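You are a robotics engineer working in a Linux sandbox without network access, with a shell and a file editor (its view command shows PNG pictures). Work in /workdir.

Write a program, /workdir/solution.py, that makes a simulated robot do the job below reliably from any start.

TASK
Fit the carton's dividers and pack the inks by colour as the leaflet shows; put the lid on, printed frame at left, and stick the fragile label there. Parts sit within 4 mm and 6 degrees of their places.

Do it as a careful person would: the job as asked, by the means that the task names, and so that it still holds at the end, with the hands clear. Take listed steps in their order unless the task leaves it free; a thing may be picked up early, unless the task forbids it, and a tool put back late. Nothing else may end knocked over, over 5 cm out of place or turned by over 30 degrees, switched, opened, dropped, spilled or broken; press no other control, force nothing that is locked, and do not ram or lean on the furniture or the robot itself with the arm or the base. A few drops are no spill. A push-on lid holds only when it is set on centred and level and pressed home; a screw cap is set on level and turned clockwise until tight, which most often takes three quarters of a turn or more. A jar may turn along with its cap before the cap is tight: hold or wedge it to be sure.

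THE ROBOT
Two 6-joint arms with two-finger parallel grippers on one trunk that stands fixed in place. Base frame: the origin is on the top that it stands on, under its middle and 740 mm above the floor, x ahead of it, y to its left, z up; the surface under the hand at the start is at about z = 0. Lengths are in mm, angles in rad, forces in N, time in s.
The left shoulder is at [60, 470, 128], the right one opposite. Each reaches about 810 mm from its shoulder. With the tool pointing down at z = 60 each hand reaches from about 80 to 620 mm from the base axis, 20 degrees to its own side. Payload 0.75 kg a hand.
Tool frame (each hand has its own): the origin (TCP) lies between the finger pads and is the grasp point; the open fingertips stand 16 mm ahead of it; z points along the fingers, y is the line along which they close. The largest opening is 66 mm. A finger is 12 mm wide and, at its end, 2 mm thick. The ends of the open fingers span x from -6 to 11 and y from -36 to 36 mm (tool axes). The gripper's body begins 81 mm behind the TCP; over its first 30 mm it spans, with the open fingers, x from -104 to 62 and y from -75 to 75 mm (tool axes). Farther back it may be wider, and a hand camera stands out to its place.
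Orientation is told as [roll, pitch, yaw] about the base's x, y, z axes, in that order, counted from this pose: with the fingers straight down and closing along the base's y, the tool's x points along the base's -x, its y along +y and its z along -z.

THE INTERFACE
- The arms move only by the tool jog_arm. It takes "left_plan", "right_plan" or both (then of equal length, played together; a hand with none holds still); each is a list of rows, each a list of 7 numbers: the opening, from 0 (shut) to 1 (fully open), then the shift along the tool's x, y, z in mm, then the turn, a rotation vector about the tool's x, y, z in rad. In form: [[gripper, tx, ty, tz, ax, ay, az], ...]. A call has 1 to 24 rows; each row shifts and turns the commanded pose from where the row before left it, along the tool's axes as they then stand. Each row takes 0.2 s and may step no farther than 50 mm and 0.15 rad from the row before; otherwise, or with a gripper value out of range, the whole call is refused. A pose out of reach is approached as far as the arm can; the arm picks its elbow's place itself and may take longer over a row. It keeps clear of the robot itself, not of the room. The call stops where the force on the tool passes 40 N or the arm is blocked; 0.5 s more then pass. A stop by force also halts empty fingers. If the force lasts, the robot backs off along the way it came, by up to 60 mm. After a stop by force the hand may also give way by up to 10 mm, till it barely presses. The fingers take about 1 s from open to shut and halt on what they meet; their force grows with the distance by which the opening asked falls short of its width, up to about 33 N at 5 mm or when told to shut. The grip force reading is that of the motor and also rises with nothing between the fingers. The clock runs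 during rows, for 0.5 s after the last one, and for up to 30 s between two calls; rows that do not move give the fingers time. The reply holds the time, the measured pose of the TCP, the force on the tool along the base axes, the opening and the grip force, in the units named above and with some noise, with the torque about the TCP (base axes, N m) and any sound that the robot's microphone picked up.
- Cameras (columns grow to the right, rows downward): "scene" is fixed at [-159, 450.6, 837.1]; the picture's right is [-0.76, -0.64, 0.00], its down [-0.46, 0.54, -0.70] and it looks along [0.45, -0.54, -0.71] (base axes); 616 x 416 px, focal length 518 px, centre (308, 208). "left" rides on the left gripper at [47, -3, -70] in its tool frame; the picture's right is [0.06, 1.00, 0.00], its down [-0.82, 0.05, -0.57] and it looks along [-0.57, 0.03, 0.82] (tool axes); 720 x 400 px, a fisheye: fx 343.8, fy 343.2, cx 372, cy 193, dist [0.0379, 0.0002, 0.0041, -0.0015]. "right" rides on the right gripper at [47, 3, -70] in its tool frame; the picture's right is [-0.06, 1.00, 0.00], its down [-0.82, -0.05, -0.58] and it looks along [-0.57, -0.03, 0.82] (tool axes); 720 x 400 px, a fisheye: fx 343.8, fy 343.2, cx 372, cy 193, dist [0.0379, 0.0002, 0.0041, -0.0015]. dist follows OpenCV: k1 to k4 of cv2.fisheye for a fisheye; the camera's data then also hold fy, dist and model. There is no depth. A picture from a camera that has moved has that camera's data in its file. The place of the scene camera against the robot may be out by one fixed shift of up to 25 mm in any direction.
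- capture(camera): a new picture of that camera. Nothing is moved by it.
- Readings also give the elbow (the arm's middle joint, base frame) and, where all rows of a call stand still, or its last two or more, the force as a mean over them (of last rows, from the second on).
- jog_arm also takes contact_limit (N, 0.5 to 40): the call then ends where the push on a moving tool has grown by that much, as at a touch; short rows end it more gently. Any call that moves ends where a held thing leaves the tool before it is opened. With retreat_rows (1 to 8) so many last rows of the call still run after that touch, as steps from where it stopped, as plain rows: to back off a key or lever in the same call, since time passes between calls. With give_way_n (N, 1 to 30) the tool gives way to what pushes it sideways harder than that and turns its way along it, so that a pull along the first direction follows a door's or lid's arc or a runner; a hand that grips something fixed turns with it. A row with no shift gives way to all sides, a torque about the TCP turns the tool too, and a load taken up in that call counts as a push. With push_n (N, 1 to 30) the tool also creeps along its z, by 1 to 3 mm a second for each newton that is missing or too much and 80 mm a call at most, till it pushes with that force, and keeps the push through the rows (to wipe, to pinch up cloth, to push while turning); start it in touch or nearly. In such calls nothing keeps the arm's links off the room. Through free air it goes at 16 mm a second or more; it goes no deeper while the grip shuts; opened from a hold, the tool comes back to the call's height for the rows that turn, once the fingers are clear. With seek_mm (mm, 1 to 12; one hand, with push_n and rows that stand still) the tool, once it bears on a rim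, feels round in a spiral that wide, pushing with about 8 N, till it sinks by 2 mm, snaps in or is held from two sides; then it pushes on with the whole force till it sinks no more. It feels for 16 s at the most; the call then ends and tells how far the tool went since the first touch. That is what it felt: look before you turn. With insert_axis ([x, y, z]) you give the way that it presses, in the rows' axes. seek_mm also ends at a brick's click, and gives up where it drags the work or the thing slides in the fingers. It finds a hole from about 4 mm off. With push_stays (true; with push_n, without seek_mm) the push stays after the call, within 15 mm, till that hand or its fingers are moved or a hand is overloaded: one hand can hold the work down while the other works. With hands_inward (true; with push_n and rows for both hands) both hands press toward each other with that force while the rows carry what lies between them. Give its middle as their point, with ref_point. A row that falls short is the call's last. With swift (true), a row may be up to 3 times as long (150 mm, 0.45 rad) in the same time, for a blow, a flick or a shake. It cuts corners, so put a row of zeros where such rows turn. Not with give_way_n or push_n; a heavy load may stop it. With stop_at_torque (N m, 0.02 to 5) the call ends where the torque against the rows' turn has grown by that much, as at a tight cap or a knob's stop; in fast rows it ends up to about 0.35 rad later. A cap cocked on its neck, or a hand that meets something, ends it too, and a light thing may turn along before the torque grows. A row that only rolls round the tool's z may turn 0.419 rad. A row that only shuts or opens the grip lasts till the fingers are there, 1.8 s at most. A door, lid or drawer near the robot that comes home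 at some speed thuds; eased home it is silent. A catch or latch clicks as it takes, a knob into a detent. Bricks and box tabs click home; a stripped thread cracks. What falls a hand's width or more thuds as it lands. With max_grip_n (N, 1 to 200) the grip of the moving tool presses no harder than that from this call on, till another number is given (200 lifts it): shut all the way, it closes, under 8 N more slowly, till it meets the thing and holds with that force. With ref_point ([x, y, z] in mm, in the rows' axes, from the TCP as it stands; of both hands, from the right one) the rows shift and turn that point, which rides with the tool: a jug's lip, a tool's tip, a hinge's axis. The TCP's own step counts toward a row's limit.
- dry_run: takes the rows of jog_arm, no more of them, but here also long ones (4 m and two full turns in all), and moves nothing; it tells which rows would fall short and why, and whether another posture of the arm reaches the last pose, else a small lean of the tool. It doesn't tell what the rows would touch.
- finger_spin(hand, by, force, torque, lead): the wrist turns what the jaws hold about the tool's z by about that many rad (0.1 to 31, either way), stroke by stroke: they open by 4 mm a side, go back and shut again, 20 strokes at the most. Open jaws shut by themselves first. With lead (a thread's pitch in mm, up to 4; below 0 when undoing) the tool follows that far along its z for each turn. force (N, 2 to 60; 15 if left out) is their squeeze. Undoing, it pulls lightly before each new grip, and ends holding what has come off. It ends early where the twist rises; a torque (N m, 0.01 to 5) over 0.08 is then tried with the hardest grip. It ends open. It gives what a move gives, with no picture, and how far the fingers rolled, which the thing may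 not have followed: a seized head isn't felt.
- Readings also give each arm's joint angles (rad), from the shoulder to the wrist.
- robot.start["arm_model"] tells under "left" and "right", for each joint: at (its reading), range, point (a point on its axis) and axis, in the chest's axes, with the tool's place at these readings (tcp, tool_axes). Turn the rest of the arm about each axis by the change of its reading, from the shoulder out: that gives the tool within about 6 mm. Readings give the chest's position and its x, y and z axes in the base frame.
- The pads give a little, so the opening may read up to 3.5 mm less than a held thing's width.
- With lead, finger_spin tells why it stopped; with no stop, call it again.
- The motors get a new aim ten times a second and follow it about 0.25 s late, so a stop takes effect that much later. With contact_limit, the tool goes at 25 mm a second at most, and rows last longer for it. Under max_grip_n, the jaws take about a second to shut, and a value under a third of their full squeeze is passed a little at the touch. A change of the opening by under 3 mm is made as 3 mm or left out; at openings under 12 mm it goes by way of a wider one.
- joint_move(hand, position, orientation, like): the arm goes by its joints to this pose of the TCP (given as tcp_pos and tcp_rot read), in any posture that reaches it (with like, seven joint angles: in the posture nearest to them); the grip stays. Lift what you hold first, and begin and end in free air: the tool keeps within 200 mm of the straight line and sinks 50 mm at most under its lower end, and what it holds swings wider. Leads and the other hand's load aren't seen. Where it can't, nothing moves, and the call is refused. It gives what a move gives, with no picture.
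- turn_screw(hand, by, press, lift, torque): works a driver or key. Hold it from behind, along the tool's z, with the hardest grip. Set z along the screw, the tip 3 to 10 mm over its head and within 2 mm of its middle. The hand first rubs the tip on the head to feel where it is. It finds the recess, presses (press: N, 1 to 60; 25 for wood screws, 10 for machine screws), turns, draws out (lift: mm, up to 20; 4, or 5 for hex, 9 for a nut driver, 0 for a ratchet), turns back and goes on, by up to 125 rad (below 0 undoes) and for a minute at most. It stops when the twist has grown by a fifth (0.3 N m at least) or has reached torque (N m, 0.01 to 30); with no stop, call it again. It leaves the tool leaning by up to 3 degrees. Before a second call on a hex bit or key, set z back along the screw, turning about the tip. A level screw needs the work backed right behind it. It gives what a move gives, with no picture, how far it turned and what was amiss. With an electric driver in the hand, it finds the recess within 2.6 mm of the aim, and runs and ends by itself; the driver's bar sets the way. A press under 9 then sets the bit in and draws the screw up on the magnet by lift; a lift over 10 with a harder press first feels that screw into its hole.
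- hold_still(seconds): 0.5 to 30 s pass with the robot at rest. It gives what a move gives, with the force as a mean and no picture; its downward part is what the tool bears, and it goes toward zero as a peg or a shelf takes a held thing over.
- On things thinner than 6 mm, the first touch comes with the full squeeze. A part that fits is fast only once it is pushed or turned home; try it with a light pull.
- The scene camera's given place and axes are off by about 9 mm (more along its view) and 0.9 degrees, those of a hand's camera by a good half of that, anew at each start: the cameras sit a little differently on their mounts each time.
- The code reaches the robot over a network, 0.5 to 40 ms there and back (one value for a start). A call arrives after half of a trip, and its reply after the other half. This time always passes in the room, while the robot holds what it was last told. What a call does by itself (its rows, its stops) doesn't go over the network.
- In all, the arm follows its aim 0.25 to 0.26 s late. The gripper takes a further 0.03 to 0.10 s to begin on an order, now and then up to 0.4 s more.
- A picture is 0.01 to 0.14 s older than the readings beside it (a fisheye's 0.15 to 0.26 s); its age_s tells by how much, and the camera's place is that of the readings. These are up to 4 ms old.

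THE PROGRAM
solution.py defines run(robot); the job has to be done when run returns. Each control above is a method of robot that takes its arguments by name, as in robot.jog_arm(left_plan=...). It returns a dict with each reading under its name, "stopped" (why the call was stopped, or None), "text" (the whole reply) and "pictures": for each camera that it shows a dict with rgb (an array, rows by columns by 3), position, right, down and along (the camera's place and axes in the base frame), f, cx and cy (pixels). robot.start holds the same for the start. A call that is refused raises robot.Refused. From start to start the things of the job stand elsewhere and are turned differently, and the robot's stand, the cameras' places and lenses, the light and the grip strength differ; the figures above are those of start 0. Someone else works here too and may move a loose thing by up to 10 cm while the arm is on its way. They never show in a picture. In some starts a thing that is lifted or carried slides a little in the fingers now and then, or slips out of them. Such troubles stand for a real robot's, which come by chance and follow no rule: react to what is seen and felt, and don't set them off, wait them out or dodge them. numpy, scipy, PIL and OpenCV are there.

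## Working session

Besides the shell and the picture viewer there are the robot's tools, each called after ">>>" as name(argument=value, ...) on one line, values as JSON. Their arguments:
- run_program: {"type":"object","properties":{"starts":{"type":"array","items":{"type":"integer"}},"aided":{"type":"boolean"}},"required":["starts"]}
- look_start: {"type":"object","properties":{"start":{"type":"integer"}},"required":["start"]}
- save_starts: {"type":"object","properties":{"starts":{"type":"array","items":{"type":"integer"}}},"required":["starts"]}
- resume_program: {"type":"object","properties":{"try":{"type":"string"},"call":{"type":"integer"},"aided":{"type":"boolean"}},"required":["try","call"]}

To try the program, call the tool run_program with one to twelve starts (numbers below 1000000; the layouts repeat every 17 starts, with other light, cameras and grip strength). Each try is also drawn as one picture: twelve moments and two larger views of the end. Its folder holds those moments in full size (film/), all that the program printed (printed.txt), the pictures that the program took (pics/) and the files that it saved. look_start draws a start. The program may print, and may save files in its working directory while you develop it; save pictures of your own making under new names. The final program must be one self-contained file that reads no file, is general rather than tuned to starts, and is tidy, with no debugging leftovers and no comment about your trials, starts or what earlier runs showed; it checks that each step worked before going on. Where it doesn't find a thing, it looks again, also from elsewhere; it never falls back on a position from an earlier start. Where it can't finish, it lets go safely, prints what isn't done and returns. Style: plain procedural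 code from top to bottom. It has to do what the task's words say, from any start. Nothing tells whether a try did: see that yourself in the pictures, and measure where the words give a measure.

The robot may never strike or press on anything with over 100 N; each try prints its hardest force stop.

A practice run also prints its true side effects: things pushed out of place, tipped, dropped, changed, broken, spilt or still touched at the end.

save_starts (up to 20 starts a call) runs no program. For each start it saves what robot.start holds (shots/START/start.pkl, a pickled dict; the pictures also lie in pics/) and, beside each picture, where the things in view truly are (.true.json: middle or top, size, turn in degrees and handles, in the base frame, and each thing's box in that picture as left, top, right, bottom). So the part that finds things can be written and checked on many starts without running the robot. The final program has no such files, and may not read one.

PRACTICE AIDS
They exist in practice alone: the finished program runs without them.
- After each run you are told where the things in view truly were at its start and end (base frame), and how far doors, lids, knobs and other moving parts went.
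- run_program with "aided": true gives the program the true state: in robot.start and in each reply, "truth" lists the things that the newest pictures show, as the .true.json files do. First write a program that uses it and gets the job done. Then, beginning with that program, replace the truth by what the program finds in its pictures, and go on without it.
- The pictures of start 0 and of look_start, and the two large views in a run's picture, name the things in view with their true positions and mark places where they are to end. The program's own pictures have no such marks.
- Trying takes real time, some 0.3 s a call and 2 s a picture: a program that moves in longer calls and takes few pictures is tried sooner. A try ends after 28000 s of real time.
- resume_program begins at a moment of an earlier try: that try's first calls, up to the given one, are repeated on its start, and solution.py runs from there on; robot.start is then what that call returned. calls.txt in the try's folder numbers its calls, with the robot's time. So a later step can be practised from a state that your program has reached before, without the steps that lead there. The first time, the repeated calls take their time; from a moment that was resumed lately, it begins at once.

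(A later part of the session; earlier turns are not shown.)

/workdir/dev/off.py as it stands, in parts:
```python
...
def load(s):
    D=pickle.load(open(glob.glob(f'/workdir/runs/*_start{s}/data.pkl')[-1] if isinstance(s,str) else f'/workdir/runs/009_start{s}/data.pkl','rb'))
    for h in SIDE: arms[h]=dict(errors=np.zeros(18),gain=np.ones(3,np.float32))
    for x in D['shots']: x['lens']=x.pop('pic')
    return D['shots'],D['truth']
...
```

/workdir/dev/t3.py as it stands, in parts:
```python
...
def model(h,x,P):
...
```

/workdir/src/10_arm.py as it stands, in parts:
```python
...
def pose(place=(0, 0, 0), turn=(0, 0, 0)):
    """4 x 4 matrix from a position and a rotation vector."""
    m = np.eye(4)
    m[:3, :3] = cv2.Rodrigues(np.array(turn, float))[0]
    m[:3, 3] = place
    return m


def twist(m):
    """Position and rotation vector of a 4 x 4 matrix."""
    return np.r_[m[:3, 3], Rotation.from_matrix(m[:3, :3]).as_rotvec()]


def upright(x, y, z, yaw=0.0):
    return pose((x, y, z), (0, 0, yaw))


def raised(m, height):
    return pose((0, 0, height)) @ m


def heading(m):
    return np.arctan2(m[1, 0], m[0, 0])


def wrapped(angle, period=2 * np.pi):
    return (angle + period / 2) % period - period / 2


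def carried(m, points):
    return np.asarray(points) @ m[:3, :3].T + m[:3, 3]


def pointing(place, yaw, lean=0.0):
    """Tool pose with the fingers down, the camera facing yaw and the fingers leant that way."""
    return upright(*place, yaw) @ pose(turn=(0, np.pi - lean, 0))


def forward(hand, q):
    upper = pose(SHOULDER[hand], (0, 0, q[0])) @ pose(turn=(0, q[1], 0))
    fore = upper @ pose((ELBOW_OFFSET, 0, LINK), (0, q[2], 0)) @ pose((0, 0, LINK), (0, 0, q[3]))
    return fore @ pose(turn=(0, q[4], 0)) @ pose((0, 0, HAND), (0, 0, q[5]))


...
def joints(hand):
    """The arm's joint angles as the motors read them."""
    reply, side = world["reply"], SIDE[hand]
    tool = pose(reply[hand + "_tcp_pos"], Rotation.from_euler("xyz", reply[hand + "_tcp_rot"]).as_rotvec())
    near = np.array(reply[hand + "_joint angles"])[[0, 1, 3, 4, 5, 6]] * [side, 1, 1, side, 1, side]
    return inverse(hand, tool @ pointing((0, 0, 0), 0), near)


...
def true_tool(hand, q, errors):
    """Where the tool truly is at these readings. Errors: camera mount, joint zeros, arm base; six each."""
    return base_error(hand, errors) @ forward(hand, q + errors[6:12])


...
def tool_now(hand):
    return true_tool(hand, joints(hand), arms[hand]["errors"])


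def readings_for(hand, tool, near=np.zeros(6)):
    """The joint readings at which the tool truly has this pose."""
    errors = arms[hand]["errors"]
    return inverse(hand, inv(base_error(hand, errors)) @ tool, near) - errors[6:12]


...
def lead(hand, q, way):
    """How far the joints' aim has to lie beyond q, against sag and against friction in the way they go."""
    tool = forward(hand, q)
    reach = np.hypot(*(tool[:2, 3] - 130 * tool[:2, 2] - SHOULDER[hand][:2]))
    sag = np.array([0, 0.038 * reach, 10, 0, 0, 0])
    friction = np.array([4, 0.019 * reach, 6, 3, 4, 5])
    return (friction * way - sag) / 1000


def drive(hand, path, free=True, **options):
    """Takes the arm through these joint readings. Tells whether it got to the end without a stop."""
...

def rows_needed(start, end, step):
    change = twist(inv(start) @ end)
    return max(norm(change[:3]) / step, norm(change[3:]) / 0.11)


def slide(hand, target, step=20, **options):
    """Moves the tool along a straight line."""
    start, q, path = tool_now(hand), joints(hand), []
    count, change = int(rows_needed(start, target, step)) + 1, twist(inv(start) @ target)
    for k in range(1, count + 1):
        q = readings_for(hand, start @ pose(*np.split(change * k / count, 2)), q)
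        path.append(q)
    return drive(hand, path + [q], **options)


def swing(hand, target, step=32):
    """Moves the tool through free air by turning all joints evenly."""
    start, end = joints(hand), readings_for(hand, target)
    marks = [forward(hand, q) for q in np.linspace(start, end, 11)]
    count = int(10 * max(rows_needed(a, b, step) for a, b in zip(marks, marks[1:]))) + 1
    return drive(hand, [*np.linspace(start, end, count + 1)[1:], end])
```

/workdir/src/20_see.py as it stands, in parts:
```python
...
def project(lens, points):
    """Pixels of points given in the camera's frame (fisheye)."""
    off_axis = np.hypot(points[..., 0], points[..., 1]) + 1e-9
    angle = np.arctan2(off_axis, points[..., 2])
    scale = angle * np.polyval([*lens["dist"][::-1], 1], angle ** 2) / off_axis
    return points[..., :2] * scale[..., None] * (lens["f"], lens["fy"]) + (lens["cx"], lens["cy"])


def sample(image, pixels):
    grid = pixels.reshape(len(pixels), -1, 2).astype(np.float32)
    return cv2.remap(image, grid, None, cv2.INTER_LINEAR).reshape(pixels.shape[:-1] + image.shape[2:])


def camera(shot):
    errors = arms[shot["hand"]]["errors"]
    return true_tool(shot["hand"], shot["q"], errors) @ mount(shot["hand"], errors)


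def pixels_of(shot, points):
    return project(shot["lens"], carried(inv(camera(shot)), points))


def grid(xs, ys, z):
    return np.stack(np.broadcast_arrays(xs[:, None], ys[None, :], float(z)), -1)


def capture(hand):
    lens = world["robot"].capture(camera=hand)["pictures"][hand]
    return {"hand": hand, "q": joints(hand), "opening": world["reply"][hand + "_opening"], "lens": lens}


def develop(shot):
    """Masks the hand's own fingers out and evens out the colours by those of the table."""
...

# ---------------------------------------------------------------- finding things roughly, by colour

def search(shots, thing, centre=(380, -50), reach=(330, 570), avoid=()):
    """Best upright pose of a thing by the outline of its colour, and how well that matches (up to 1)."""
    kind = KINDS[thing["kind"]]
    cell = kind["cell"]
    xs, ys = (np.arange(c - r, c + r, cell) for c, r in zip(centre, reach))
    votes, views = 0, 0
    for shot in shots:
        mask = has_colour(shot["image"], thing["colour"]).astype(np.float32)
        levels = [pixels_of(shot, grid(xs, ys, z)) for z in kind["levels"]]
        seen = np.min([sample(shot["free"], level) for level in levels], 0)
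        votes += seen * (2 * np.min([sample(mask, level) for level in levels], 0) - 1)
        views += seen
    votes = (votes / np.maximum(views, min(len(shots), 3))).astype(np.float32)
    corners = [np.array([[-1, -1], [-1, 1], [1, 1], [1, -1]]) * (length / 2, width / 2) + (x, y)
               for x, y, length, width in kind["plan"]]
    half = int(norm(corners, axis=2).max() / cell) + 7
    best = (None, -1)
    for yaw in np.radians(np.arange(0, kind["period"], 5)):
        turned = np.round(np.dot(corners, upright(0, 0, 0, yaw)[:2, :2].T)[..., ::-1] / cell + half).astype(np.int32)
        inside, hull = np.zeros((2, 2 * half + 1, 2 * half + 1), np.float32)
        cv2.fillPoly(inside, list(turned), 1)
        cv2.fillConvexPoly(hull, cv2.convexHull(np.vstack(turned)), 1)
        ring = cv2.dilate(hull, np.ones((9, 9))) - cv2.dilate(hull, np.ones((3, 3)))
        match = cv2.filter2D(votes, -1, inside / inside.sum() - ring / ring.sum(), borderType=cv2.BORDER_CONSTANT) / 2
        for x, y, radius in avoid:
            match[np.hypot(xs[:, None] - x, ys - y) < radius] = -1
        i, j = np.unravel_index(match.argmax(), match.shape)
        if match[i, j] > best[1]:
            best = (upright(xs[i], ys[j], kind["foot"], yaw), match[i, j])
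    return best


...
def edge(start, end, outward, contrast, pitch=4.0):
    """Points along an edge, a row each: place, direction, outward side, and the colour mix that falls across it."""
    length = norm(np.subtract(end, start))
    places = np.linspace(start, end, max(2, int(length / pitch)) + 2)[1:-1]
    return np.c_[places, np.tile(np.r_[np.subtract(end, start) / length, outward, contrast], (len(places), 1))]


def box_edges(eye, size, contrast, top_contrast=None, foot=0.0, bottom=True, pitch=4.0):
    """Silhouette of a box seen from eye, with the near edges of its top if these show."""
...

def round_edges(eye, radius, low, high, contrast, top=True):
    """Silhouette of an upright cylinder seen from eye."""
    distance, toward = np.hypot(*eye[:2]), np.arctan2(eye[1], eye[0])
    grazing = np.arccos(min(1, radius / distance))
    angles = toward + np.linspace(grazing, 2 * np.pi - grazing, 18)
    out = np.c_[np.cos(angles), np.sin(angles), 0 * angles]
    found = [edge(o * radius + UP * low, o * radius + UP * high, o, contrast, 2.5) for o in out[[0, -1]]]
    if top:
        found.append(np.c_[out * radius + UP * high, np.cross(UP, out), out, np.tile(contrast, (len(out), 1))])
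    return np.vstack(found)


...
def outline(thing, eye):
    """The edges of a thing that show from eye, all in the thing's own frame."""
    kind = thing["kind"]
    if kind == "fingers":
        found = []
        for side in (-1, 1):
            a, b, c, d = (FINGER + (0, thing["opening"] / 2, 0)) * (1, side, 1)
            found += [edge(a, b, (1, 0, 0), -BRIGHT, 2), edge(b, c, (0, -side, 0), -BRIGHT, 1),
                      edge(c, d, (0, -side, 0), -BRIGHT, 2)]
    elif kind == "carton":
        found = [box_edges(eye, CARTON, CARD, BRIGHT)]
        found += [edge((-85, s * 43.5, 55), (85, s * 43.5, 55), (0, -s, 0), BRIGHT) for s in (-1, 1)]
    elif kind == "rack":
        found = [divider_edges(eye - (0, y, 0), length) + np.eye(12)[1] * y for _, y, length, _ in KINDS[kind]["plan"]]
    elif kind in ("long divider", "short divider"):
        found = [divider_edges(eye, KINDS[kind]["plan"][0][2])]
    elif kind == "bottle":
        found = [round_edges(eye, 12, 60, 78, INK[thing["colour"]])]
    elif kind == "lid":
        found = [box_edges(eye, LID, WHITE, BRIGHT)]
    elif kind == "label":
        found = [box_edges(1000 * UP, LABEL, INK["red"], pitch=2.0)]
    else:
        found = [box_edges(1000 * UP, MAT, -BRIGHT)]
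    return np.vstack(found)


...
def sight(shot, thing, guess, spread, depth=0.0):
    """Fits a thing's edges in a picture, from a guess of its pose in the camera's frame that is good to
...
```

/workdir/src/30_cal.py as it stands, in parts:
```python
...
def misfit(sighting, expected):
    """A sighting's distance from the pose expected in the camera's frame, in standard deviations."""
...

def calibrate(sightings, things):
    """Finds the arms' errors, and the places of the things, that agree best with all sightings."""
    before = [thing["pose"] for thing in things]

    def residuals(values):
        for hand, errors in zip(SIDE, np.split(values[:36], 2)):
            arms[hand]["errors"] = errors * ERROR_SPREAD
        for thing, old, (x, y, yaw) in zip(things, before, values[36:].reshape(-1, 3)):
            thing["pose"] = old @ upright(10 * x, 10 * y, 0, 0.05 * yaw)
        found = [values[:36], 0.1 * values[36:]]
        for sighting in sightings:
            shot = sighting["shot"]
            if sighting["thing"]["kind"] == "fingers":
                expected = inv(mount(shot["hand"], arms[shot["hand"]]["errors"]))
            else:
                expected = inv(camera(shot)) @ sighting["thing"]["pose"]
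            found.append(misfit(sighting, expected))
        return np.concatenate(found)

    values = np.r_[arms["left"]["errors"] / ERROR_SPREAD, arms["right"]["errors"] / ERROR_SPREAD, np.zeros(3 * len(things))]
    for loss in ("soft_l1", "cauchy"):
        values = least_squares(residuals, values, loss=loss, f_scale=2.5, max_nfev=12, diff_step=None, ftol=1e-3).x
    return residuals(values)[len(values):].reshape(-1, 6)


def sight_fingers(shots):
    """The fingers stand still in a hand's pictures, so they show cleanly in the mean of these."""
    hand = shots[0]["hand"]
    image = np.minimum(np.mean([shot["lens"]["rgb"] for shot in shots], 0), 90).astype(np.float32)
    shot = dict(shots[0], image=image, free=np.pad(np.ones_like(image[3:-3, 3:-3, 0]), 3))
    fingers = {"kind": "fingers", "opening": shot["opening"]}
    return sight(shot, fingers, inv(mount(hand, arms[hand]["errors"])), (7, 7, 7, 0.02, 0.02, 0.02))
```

View /workdir/view/a.png

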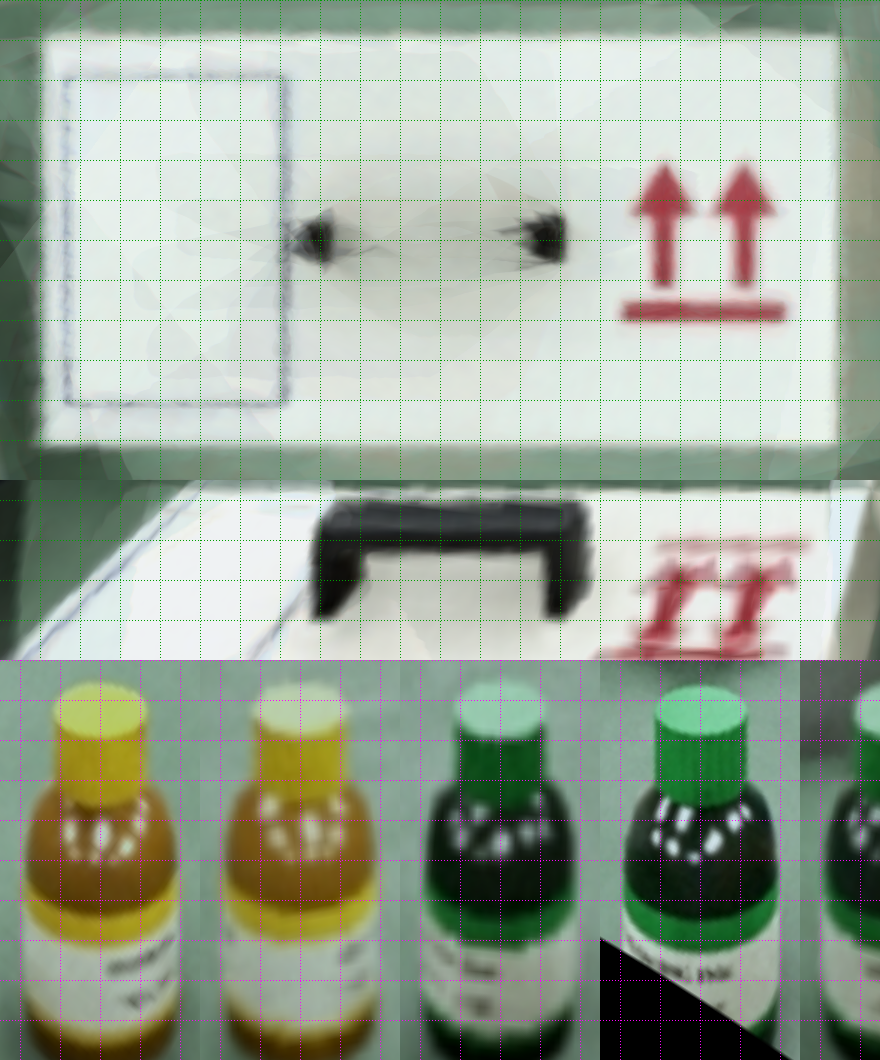

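```bash
cd /workdir/src
rm 05_const.py; cat > 00_head.py <<'EOF'
"""Packs eight ink bottles into a carton with dividers, puts the lid on and sticks the fragile label on it.

The hands first photograph the table from several sides. The edges of the things in these pictures give
both the things' places and the errors of the arms' readings. Every step then looks again from close by.
Poses are 4 x 4 matrices in mm; a thing's own frame lies at the middle of its foot, x along its length.
"""
import cv2
import numpy as np
from numpy.linalg import inv, norm
from scipy.linalg import block_diag
from scipy.optimize import least_squares
from scipy.spatial.transform import Rotation

# The robot.
SIDE = {"left": -1, "right": 1}
OTHER = {"left": "right", "right": "left"}
SHOULDER = {hand: np.array([60.0, -470.0 * side, 128.0]) for hand, side in SIDE.items()}
ELBOW_OFFSET, LINK, HAND, REACH = 59.55, 300.0, 199.8, 592.0
JOINT_LOW = np.array([-2.9, -1.7, 0.5, -2.9, -1.7, -2.95])
JOINT_HIGH = np.array([2.9, 1.17, 2.95, 2.9, 2.1, 2.95])
ERROR_SPREAD = np.repeat([7, 0.015, 0.015, 0.05, 5, 0.004], 3)
CAMERA_PLACE = {hand: (47.25, 2.75 * side, -69.8) for hand, side in SIDE.items()}
CAMERA_TURN = {hand: Rotation.from_matrix(np.transpose([[-0.06 * side, 0.998, 0], [-0.817, -0.049 * side, -0.575],
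                                                        [-0.574, -0.035 * side, 0.818]])).as_rotvec()
               for hand, side in SIDE.items()}
FULL_OPENING = 66.0
PAD = np.array([2.5, 0.0, 8.0])
# One finger in the tool frame, y counted from its pad: its silhouette, the rim of what it hides, and balls that hold it.
FINGER = np.array([[16.5, 20.7, -27.5], [8.46, 0.15, 15.5], [-1.63, 0, 14.9], [-19.7, 5.05, -35]])
FINGER_RIM = np.array([[24, 130, -37], [21, 24, -37], [9, -0.3, 16], [-2, -0.5, 15], [-23, 5.5, -45], [-30, 7.5, -65]])
FINGER_BALLS = np.array([[3, 1, 11, 4], [3, 4, 0, 7], [0, 9, -18, 13], [14, 16, -42, 16], [-14, 16, -42, 16],
                         [0, 18, -65, 26]])
BODY_BALLS = np.array([[0, 55, -96, 24], [0, -55, -96, 24], [0, 0, -100, 36], [55, 0, -84, 30], [-82, 0, -105, 28],
                       [0, 0, -150, 45], [0, 0, -200, 45]])

# The things. Plan: rectangles (x, y, length, width) that show their colour at the heights in levels.
# Bodies: blocks (x, y, length, width, rounding, height) to keep clear of. Width: where the fingers take them.
CARTON, LID, LABEL, MAT = (189, 93, 55), (198, 102, 50), (46, 74, 0.3), (245, 150, 3)
PITCH, FLOOR = 45.0, 3.0
KINDS = {
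    "carton": dict(plan=[(0, 0, 189, 93)], levels=(5, 56), cell=4, period=180, foot=3, width=3, squeeze=12,
                   bodies=[(0, 0, 189, 93, 0, 55)]),
    "rack": dict(plan=[(0, 0, 181, 3), (0, -38, 85, 3), (0, -76, 85, 3), (0, -114, 85, 3)], levels=(15, 45), cell=4,
                 period=360, foot=6, bodies=[(0, -57, 60, 145, 0, 15)]),
    "long divider": dict(plan=[(0, 0, 181, 3)], levels=(25, 45), cell=3, period=180, foot=6, width=3, squeeze=25,
                         bodies=[(0, 0, 181, 3, 0, 46)]),
    "short divider": dict(plan=[(0, 0, 85, 3)], levels=(25, 45), cell=3, period=180, foot=6, width=3, squeeze=25,
                          bodies=[(0, 0, 85, 3, 0, 46)]),
    "bottle": dict(plan=[(0, 0, 16, 16)], levels=(63, 75), cell=2.5, period=1, foot=0, width=23.5, squeeze=25,
                   bodies=[(0, 0, 0, 0, 19, 54), (0, 0, 0, 0, 12, 78)]),
    "lid": dict(plan=[(0, 0, 198, 102)], levels=(3, 48), cell=4, period=180, foot=0, width=10, squeeze=33,
                bodies=[(0, 0, 198, 102, 0, 50), (0, 0, 64, 10, 0, 75)]),
    "label": dict(plan=[(0, 0, 46, 74)], levels=(75,), cell=2, period=180, foot=75.3, width=0.3, squeeze=25,
                  bodies=[(0, 0, 46, 74, 0, 1)]),
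    "feeder": dict(bodies=[(0, 0, 120, 118, 0, 75)]),
    "mat": dict(plan=[(0, 0, 245, 150)], levels=(3,), cell=4, period=180, foot=0, bodies=[]),
    "trunk": dict(bodies=[(0, 0, 0, 0, 58, 70), (0, 0, 0, 0, 40, 900), (60, 470, 0, 0, 70, 170), (60, -470, 0, 0, 70, 170)]),
}

# The leaflet, seen from the carton's printed side: the inks from left to right, and the middle of the lid's frame.
BACK_ROW, FRONT_ROW = ("green", "blue", "red", "yellow"), ("red", "yellow", "green", "blue")
FRAME_X = -66.2

# Colours: hue, its range, saturations, values; and the mixes of red, green and blue that bring out an edge.
TABLE_COLOUR = np.array([123.0, 154.0, 134.0])
COLOURS = {"card": (35, 22, (0.2, 0.78), (30, 400)), "white": (0, 180, (0, 0.12), (120, 500)),
           "navy": (212, 25, (0.15, 0.7), (20, 130)), "red": (0, 16, (0.25, 1), (70, 500)),
           "green": (138, 20, (0.36, 1), (60, 500)), "blue": (212, 18, (0.3, 1), (85, 500)),
           "yellow": (64, 21, (0.3, 1), (85, 500))}
CARD, BRIGHT, WHITE = np.array([1, 0, -1.0]), np.array([0.7, 0.4, 0.1]), np.array([1, -0.9, 0.5])
INK = {"red": np.array([1, -0.5, -0.5]), "green": np.array([-0.8, 1.1, -0.3]),
       "blue": np.array([-0.8, -0.1, 1]), "yellow": np.array([0.6, 0.6, -1])}

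# The right hand's places, headings and leans for the first pictures; the left hand mirrors them.
SURVEY = [(190, -400, 260, 0, 0), (350, -260, 230, 0, 0), (170, -190, 260, 0.3, 0.15), (220, -50, 210, 0, 0),
          (330, -60, 220, -1.4, 0), (300, -220, 230, 1.57, 0.1), (400, -130, 200, 2.5, 0), (420, -330, 230, 2.7, 0),
          (300, -270, 180, 1.45, 0.7)]
UP = np.array([0.0, 0.0, 1.0])

world, arms, things = {}, {}, []


class Stuck(Exception):
    """The job cannot go on."""


EOF
python3 - <<'EOF'
s=open('10_arm.py').read()
i=s.index('def rows_needed')
s=s[:i]+'''def rows_needed(start, end, step):
    change = twist(inv(start) @ end)
    return max(norm(change[:3]) / step, norm(change[3:]) / 0.11)


def straight(start, end, step):
    count, change = int(rows_needed(start, end, step)) + 1, twist(inv(start) @ end)
    return [start @ pose(*np.split(change * k / count, 2)) for k in range(1, count + 1)]


def follow(hand, tools, **options):
    """Takes the tool through these poses and lets it come to rest."""
    path = [joints(hand)]
    for tool in tools:
        path.append(readings_for(hand, tool, path[-1]))
    return drive(hand, path[1:] + path[-1:], **options)


def slide(hand, target, step=20, **options):
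    """Moves the tool along a straight line."""
    return follow(hand, straight(tool_now(hand), target, step), **options)


def settle(hand, target, tolerance=0.7):
    """Moves the tool to a pose and corrects it until the fingertips stand over their place."""
    for _ in range(4):
        if not slide(hand, target):
            return False
        miss = carried(tool_now(hand), PAD) - carried(target, PAD)
        if norm(miss[:2]) < tolerance and abs(miss[2]) < 2.5 * tolerance:
            break
    return True


def lifted(hand, tool, height):
    """The pose raised to at least that height, and drawn in toward the shoulder as far as that needs."""
    tool = raised(tool, max(0, height - tool[2, 3]))
    wrist = tool[:3, 3] - HAND * tool[:3, 2] - SHOULDER[hand]
    excess = max(0, 1 - np.sqrt(REACH ** 2 - wrist[2] ** 2) / norm(wrist[:2]))
    return pose((*-excess * wrist[:2], 0)) @ tool


def travel(hand, target, height=140):
    """Goes up, across at that height with all joints turning evenly, and down to the target."""
    start = tool_now(hand)
    ends = [readings_for(hand, lifted(hand, tool, height)) for tool in (start, target)]
    marks = [forward(hand, q) for q in np.linspace(*ends, 11)]
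    count = int(10 * max(rows_needed(a, b, 32) for a, b in zip(marks, marks[1:]))) + 2
    across = [lifted(hand, true_tool(hand, q, arms[hand]["errors"]), height) for q in np.linspace(*ends, count)]
    return follow(hand, straight(start, across[0], 25) + across[1:] + straight(across[-1], target, 25))


def set_fingers(hand, opening, **options):
    """Opens or shuts the fingers, and gives the opening that they come to."""
    arms[hand]["opening"] = opening
    row = [opening / FULL_OPENING, 0, 0, 0, 0, 0, 0]
    world["reply"] = world["robot"].jog_arm(**{hand + "_plan": [row] * 3}, **options)
    return world["reply"][hand + "_opening"]


def park(hand):
    travel(hand, pointing((230, -430 * SIDE[hand], 260), 0), 200)
'''
s=s.replace("friction = np.array([4, 0.019 * reach, 6, 3, 4, 5])","friction = np.array([3.5, 0.016 * reach, 4.5, 2.5, 3, 4])")
open('10_arm.py','w').write(s)

s=open('20_see.py').read()
s=s.replace("def search(shots, thing, centre=(380, -50), reach=(330, 570), avoid=()):","def search(shots, thing, centre=(360, -50), reach=(310, 570)):")
s=s.replace("""        for x, y, radius in avoid:
            match[np.hypot(xs[:, None] - x, ys - y) < radius] = -1
""","")
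s=s.replace("""    votes = (votes / np.maximum(views, min(len(shots), 3))).astype(np.float32)
""","""    untaken = gaps(grid(xs, ys, 0), [other for other in things if other is not thing]) > 5
    votes = (untaken * votes / np.maximum(views, min(len(shots), 3))).astype(np.float32)
""")
s=s.replace("""# ---------------------------------------------------------------- finding things roughly, by colour
""","""# ---------------------------------------------------------------- finding things roughly, by colour

def gaps(points, others):
    \"\"\"Distance from each point to the nearest of these things.\"\"\"
    nearest = np.full(points.shape[:-1], 999.0)
    for other in others:
        local = carried(inv(other["pose"]), points)
        for x, y, length, width, rounding, height in KINDS[other["kind"]]["bodies"]:
            aside = norm(np.maximum(np.abs(local[..., :2] - (x, y)) - (length / 2, width / 2), 0), axis=-1) - rounding
            nearest = np.minimum(nearest, np.hypot(np.maximum(aside, 0), np.maximum(local[..., 2] - height, 0)))
    return nearest

""")
s=s.replace("""        found = [round_edges(eye, 12, 60, 78, INK[thing["colour"]])]
""","""        found = [round_edges(eye, 11.7, 61, 78, INK[thing["colour"]])]
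""")
s=s.replace("""    if top:
        found.append(np.c_[out * radius + UP * high, np.cross(UP, out), out, np.tile(contrast, (len(out), 1))])
    return np.vstack(found)""","""    top = np.c_[out * radius + UP * high, np.cross(UP, out), out, np.tile(contrast + 0.3 * BRIGHT, (len(out), 1))]
    return np.vstack(found + [top])""").replace("contrast, top=True):","contrast):")
s=s.replace("""    elif kind == "label":
        found = [box_edges(1000 * UP, LABEL, INK["red"], pitch=2.0)]
    else:
        found = [box_edges(1000 * UP, MAT, -BRIGHT)]
""","""    else:
        found = [box_edges(1000 * UP, LABEL, INK["red"], pitch=2.0)]
""")
open('20_see.py','w').write(s)
s=open('30_cal.py').read()
s=s.replace("def calibrate(sightings, things):","def calibrate(sightings, marks):").replace("for thing in things]","for thing in marks]").replace("zip(things, before","zip(marks, before").replace("3 * len(things)","3 * len(marks)").replace(" diff_step=None,","").replace("the places of the things","the places of the things in marks")
open('30_cal.py','w').write(s)
EOF
cat >> 30_cal.py <<'EOF'


# ---------------------------------------------------------------- keeping track of the things

def is_good(sighting):
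    least = 0.7 if sighting and sighting["thing"]["kind"] in ("carton", "lid") else 0.8
    return bool(sighting) and sighting["fit"] > least and sighting["share"] > 0.45


def sight_at(shot, thing, place, doubt=3.0):
    """A sighting of a thing that stands upright near that place, or None."""
    sighting = sight(shot, thing, inv(camera(shot)) @ place, (doubt, doubt, 1.5, 0.01, 0.01, doubt / 100), 0.005)
    return sighting if is_good(sighting) else None


def standing(sightings, near):
    """The upright pose, as high as near, that agrees best with the sightings."""
    def residuals(values):
        return np.concatenate([misfit(sighting, inv(camera(sighting["shot"])) @ near @ upright(*values[:2], 0, values[2]))
                               for sighting in sightings] + [[values[2]]])
    x, y, yaw = least_squares(residuals, np.zeros(3), loss="soft_l1", f_scale=2.5).x
    return near @ upright(x, y, 0, yaw)


def put_at(thing, place):
    """Notes a thing's new pose; what sits in it goes along."""
    thing["pose"] = place
    for other in things:
        if other.get("holder") is thing:
            put_at(other, place @ other["seat"])


def facing_like(place, model):
    """The pose, or the pose turned half round, whichever heads more like the model."""
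    return place if np.cos(heading(place) - heading(model)) > 0 else place @ upright(0, 0, 0, np.pi)


def refresh(shot, thing):
    """Finds a thing in a picture where it was or else nearby, and tells whether that worked."""
    place = thing["pose"]
    sighting = sight_at(shot, thing, place)
    if not sighting:
        place = facing_like(search([shot], thing, place[:2, 3], (230, 230))[0], place)
        sighting = sight_at(shot, thing, place, 5)
    if sighting:
        put_at(thing, standing([sighting], place))
    return bool(sighting)


def redness(sighting, points):
    """How much redder than its ground the print at these points of a thing is; None if they are hidden."""
    shot = sighting["shot"]
    pixels = project(shot["lens"], carried(sighting["seen_as"], points))
    if np.mean(sample(shot["free"], pixels)) < 0.9:
        return None
    colours = sample(shot["image"], pixels) + 8
    return np.diff(np.percentile(np.log(colours[..., 0] / colours[..., 1]), [25, 90]))[0]


def print_side(sighting):
    """Above zero if the thing's red print shows on the side where it belongs, below zero if on the other."""
    if sighting["thing"]["kind"] == "carton":
        points, out = grid(np.arange(-80, 80, 2), np.arange(8, 34, 2), -46.5)[..., [0, 2, 1]], np.array([0, -1, 0])
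    else:
        points, out = grid(np.arange(46, 86, 2), np.arange(-20, 21, 2), 50), UP
    eye, total = inv(sighting["seen_as"])[:3, 3], 0
    for sign in (1, -1):
        turn = np.array([sign, sign, 1])
        sight_line = eye - points.mean((0, 1)) * turn
        red = redness(sighting, points * turn)
        if red is not None and sight_line @ (out * turn) > 0.25 * norm(sight_line):
            total += sign * np.clip(red / 0.08 - 1, -1, 1)
    return total


def add_thing(kind, colour, shots, name=None):
    """Finds a thing in the pictures and enters it. Gives it and its sightings."""
    thing = {"kind": kind, "colour": colour, "name": name or kind}
    thing["pose"] = search(shots, thing)[0]
    sightings = [sighting for shot in shots if (sighting := sight_at(shot, thing, thing["pose"], 5))]
    things.append(thing)
    return thing, sightings


def take_pictures(shift):
    shots = []
    for hand, side in SIDE.items():
        for x, y, z, yaw, lean in SURVEY:
            travel(hand, pointing((x + shift, side * (y - shift), z), side * (yaw - shift / 100), lean))
            shots.append(capture(hand))
        park(hand)
    return shots


def read_table(shots):
    """Calibrates both arms and finds every thing of the job. Gives the names of those that it did not find."""
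    things[:] = [{"kind": "trunk", "pose": np.eye(4)}]
    sightings = [sight_fingers([shot for shot in shots if shot["hand"] == hand]) for hand in SIDE]
    calibrate(sightings, [])
    carton, rough = {"kind": "carton", "colour": "card"}, []
    for shot in shots:
        place = search([develop(shot)], carton)[0]
        place = facing_like(place, carton.get("pose", place))
        sighting = sight(shot, carton, inv(camera(shot)) @ place, (8, 8, 3, 0.06, 0.06, 0.08), 0.08)
        if is_good(sighting) and sighting["fit"] > 0.88:
            rough.append(sighting)
            carton.setdefault("pose", place)
    if len({sighting["shot"]["hand"] for sighting in rough}) < 2:
        return ["carton"]
    calibrate(sightings + rough, [carton])

    missing = []
    for kind, colour in (("carton", "card"), ("rack", "card"), ("lid", "white"), ("label", "red")):
        world[kind], seen = add_thing(kind, colour, shots)
        sightings += seen
        missing += [kind] * (len(seen) < 2)
    calibrate(sightings, things[1:])
    for kind in ("carton", "lid"):
        world[kind]["print"] = sum(print_side(sighting) for sighting in sightings if sighting["thing"] is world[kind])
        if world[kind]["print"] < 0:
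            world[kind]["pose"] = world[kind]["pose"] @ upright(0, 0, 0, np.pi)
    world["label"]["pose"] = facing_like(world["label"]["pose"], upright(0, 0, 0, -np.pi / 2))
    things.append({"kind": "feeder", "pose": world["label"]["pose"] @ upright(0, 46, -KINDS["label"]["foot"])})
    for _, y, length, _ in KINDS["rack"]["plan"]:
        kind = "long divider" if length > 100 else "short divider"
        things.append({"kind": kind, "name": kind, "colour": "card", "pose": world["rack"]["pose"] @ upright(0, y, 0)})

    for colour in INK:
        tried = [add_thing("bottle", colour, shots, colour + " ink") for _ in range(4)]
        del things[-4:]
        for bottle, seen in sorted(tried, key=lambda found: -len(found[1]))[:2]:
            if len(seen) >= 2:
                things.append(dict(bottle, pose=standing(seen, bottle["pose"])))
            else:
                missing.append(bottle["name"])
        world.setdefault("dbg", []).append([len(t[1]) for t in tried])
    world["mat"] = search(shots, {"kind": "mat", "colour": "navy"}, world["carton"]["pose"][:2, 3], (200, 300))[0]
    return missing
EOF
cat > /workdir/dev/u4.py <<'EOF'
exec(open('/workdir/dev/off.py').read())
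for s in (1,2,3,4,5,7,13,16):
    shots,T=load(s);t0=time.time();world.clear()
    miss=read_table(shots);o=[]
    for k,n in zip(('carton','rack','lid','label'),('shallow carton','long divider','carton lid','fragile label')):
        u=[x for x in T if x['name']==n];t=world[k]
        if u: o.append(np.r_[t['pose'][:2,3]-u[0]['centre'][:2],wrapped(np.degrees(heading(t['pose']))-u[0]['yaw'])].round(1))
    print(s,miss,*o,'mat',world['mat'][:2,3],np.degrees(heading(world['mat'])).round(),'print %.1f %.1f'%(world['carton']['print'],world['lid']['print']),round(time.time()-t0))
    B=[min([t['pose'][:2,3]-x['centre'][:2]-o[0][:2] for x in T if x['name'].startswith(t['colour'])],key=norm) for t in things if t['kind']=='bottle']
    print('   ',world['dbg'],norm(B,axis=1).round(1))
EOF
cd ../dev; python3 u4.py
```

```text
1 [] [-5.1 -2.7 -0.4] [-4.8 -3.2 -0.2] [-4.4 -3.4 -0.7] [-5.5 -3.1  0. ] mat [293.87 -21.72] 90.0 print 1.4 5.3 18
    [[12, 6, 0, 0], [9, 8, 0, 0], [8, 12, 0, 0], [7, 5, 0, 0]] [1.4 2.6 2.1 0.8 1.3 1.6 1.7 2.1]
2 [] [ 0.  -5.5 -0.2] [ 3.3 -4.5 -0.6] [ 6.6 -6.9 -0.1] [ 1.  -6.4 -1. ] mat [ 311.02 -121.51] 95.0 print -2.8 -10.8 19
    [[6, 0, 3, 0], [8, 6, 0, 0], [7, 4, 0, 0], [9, 4, 0, 0]] [2.7 3.6 1.4 2.5 1.8 3.6 2.  4. ]
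3 [] [-3.8  2.3  0.2] [-5.2  3.4  0.4] [-5.4  4.7  0. ] [-3.1  2.9  0.1] mat [301.25 -66.68] 90.0 print -1.6 -8.6 20
    [[4, 3, 0, 0], [8, 6, 0, 0], [10, 8, 0, 0], [8, 5, 0, 0]] [3.9 2.9 1.4 0.4 0.5 2.2 1.9 2.4]
4 [] [-3.5 -3.6 -0. ] [-4.3 -3.5  0.1] [-3.4 -2.9  0.1] [-3.  -4.2 -0.2] mat [296.49  24.43] 90.0 print -5.2 -5.4 22
    [[6, 7, 0, 0], [7, 7, 0, 0], [9, 7, 0, 0], [9, 8, 0, 0]] [0.3 1.6 0.4 0.  0.4 1.4 0.9 1.6]
5 ['red ink'] [-0.5  1.5  0. ] [ 0.1  2.1 -0.1] [ 1.   1.  -0.5] [-0.3  1.1  0.2] mat [ 300.51 -114.48] 90.0 print -3.5 12.7 23
    [[5, 0, 1, 0], [3, 8, 0, 0], [9, 4, 0, 0], [8, 4, 0, 0]] [0.  0.9 0.4 0.1 1.5 0.2 0.3]
7 [] [-6.5  6.4  0.3] [-9.   6.7  0.5] [-201.1 -311.3    0.2] [-6.1  7.3  0.4] mat [254.54  36.4 ] 90.0 print 2.5 1.1 22
    [[6, 0, 5, 0], [8, 7, 0, 0], [4, 10, 0, 0], [11, 7, 0, 0]] [4.  2.4 1.7 0.9 1.8 4.4 1.6 3.6]
13 ['green ink'] [ 2.6 -0.5 -0.2] [ 3.3  0.  -0.1] [ 4.1 -0.4  0.1] [ 2.6 -0.9 -0.5] mat [ 313.59 -119.48] 90.0 print 1.5 -11.6 23
    [[6, 7, 0, 1], [6, 1, 0, 0], [5, 4, 0, 0], [11, 8, 0, 0]] [0.9 1.1 1.1 1.2 1.5 1.5 0.2]
16 [] [-0.1 -1.6  0.5] [-0.5 -0.9  0.1] [-0.6 -0.8  0.2] [ 0.1 -1.1 -0. ] mat [256.91 -22.61] 90.0 print 6.7 6.1 26
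    [[8, 0, 6, 0], [8, 4, 0, 0], [7, 8, 0, 0], [8, 7, 0, 0]] [0.9 0.9 0.3 0.9 0.4 0.3 0.8 0.5]
```

```bash
cd /workdir/dev; cat > u5.py <<'EOF'
exec(open('/workdir/dev/off.py').read())
K=pickle.load(open('cal9.pkl','rb'));F=[];B=[]
for s in (1,2,3,4,5,7,13,16):
    shots,T=load(s);arms.update(K[s][0]);P=K[s][1]
    C=facing_like(P[0],upright(0,0,0,np.radians([x for x in T if x['name']=='shallow carton'][0]['yaw'])));f=[];b=[]
    for x in shots:
        g=sight_at(develop(x),dict(kind='carton'),C)
        if not g: continue
        e=inv(g['seen_as'])[:3,3];pts=grid(np.arange(-84,80,1.5),np.arange(6,30,1.5),-46.5)[...,[0,2,1]]
        for sg,L in((1,f),(-1,b)):
            l=e-pts.mean((0,1))*[sg,sg,1];c=-sg*l[1]/norm(l);r=redness(g,pts*[sg,sg,1])
            if r is not None and c>.2: L.append('%.3f(%.1f,%d)'%(r,c,norm(l)))
    print(s,'F',*f,'| B',*b)
V=[(190, -400, 260, 0, 0), (350, -260, 230, 0, 0), (170, -190, 260, 0.3, 0.15), (220, -50, 210, 0, 0),(330, -60, 220, -1.4, 0), (300, -220, 230, 1.57, 0.1), (400, -130, 200, 2.5, 0), (420, -330, 230, 2.7, 0),(300, -270, 180, 1.45, 0.7),(330,-330,260,-1.4,0)]
x0=shots[0];G=grid(np.arange(600,60,-45),np.arange(420,-600,-45),70);n=0
for h,sd in SIDE.items():
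    arms[h]['errors']=np.zeros(18)
    for x,y,z,yaw,lean in V:
        sh=develop(dict(x0,hand=h,q=readings_for(h,pointing((x,sd*y,z),sd*yaw,lean))));n=n+(sample(sh['free'],pixels_of(sh,G))>.99)*(norm(G-camera(sh)[:3,3],axis=2)<600)
print(n)
EOF
python3 u5.py
```

```text
1 F 0.156(0.2,309) 0.194(0.4,314) | B 0.044(0.2,260) 0.046(0.3,386) 0.045(0.2,274)
2 F 0.212(0.8,510) 0.212(0.4,300) | B 0.017(0.4,338)
3 F 0.197(0.2,285) 0.118(0.2,472) 0.161(0.3,274) | B 0.033(0.3,286)
4 F 0.223(0.5,378) 0.241(0.6,351) 0.268(0.8,337) | B 0.023(0.6,383) 0.022(0.5,328) 0.021(0.9,384)
5 F 0.147(0.2,534) 0.218(0.4,400) 0.223(0.3,270) 0.133(0.2,273) | B 0.019(0.3,335) 0.019(0.4,296)
7 F 0.449(0.4,289) | B 0.024(0.2,268) 0.023(0.3,559) 0.019(0.3,295)
13 F | B 0.018(0.4,445) 0.018(0.5,373)
16 F 0.229(0.5,358) 0.432(0.6,306) 0.265(0.7,357) | B 0.015(0.7,482) 0.025(0.6,361) 0.023(0.4,359) 0.017(0.3,470) 0.025(0.6,362)
[[ 3  3  3  5  6  6  7  9  6  7  8  6  7  6  6  6  5  3  4  3  2  1  1]
 [ 2  4  4  5  7  8  8  8  8  9  9  8  7  8  7  7  3  4  3  2  2  1  1]
 [ 2  4  4  5  8  7 11 10  9 10  9  9  9  9  8  6  4  4  3  2  2  3  2]
 [ 2  3  4  6  8  9  7  9 11 10 11 10  7  8  8  8  5  4  2  2  3  3  3]
 [ 3  4  5  4  7  9  8  7 12 11 11 11  7  7  8  7  5  5  4  4  5  5  4]
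 [ 6  5  5  4  7  8  9  9 11 11 12 10  9  9  9  5  5  5  5  6  6  6  3]
 [ 7  6  6  5  6  9 10 10 10 13 13 12  9  9  9  6  5  7  5  7  7  5  4]
 [ 4  6  7  5  7  9 10 11 10  9  9 10 12 10  9  7  6  7  5  5  6  5  4]
 [ 3  5  7  7  9 10 10 12 11  9 10 12 12 10 11  9  7  7  5  3  4  5  3]
 [ 4  5  7  7  7 11 11 11 12 11 10 11 12 11 11  8  7  7  4  3  3  3  2]
 [ 1  1  3  3  4  6  8 10 10  6  9 10  8  8  6  5  4  3  1  1  1  2  1]
 [ 1  1  2  1  3  5  7  6  7  6  7  6  7  7  6  1  2  2  1  1  0  0  0]]
```

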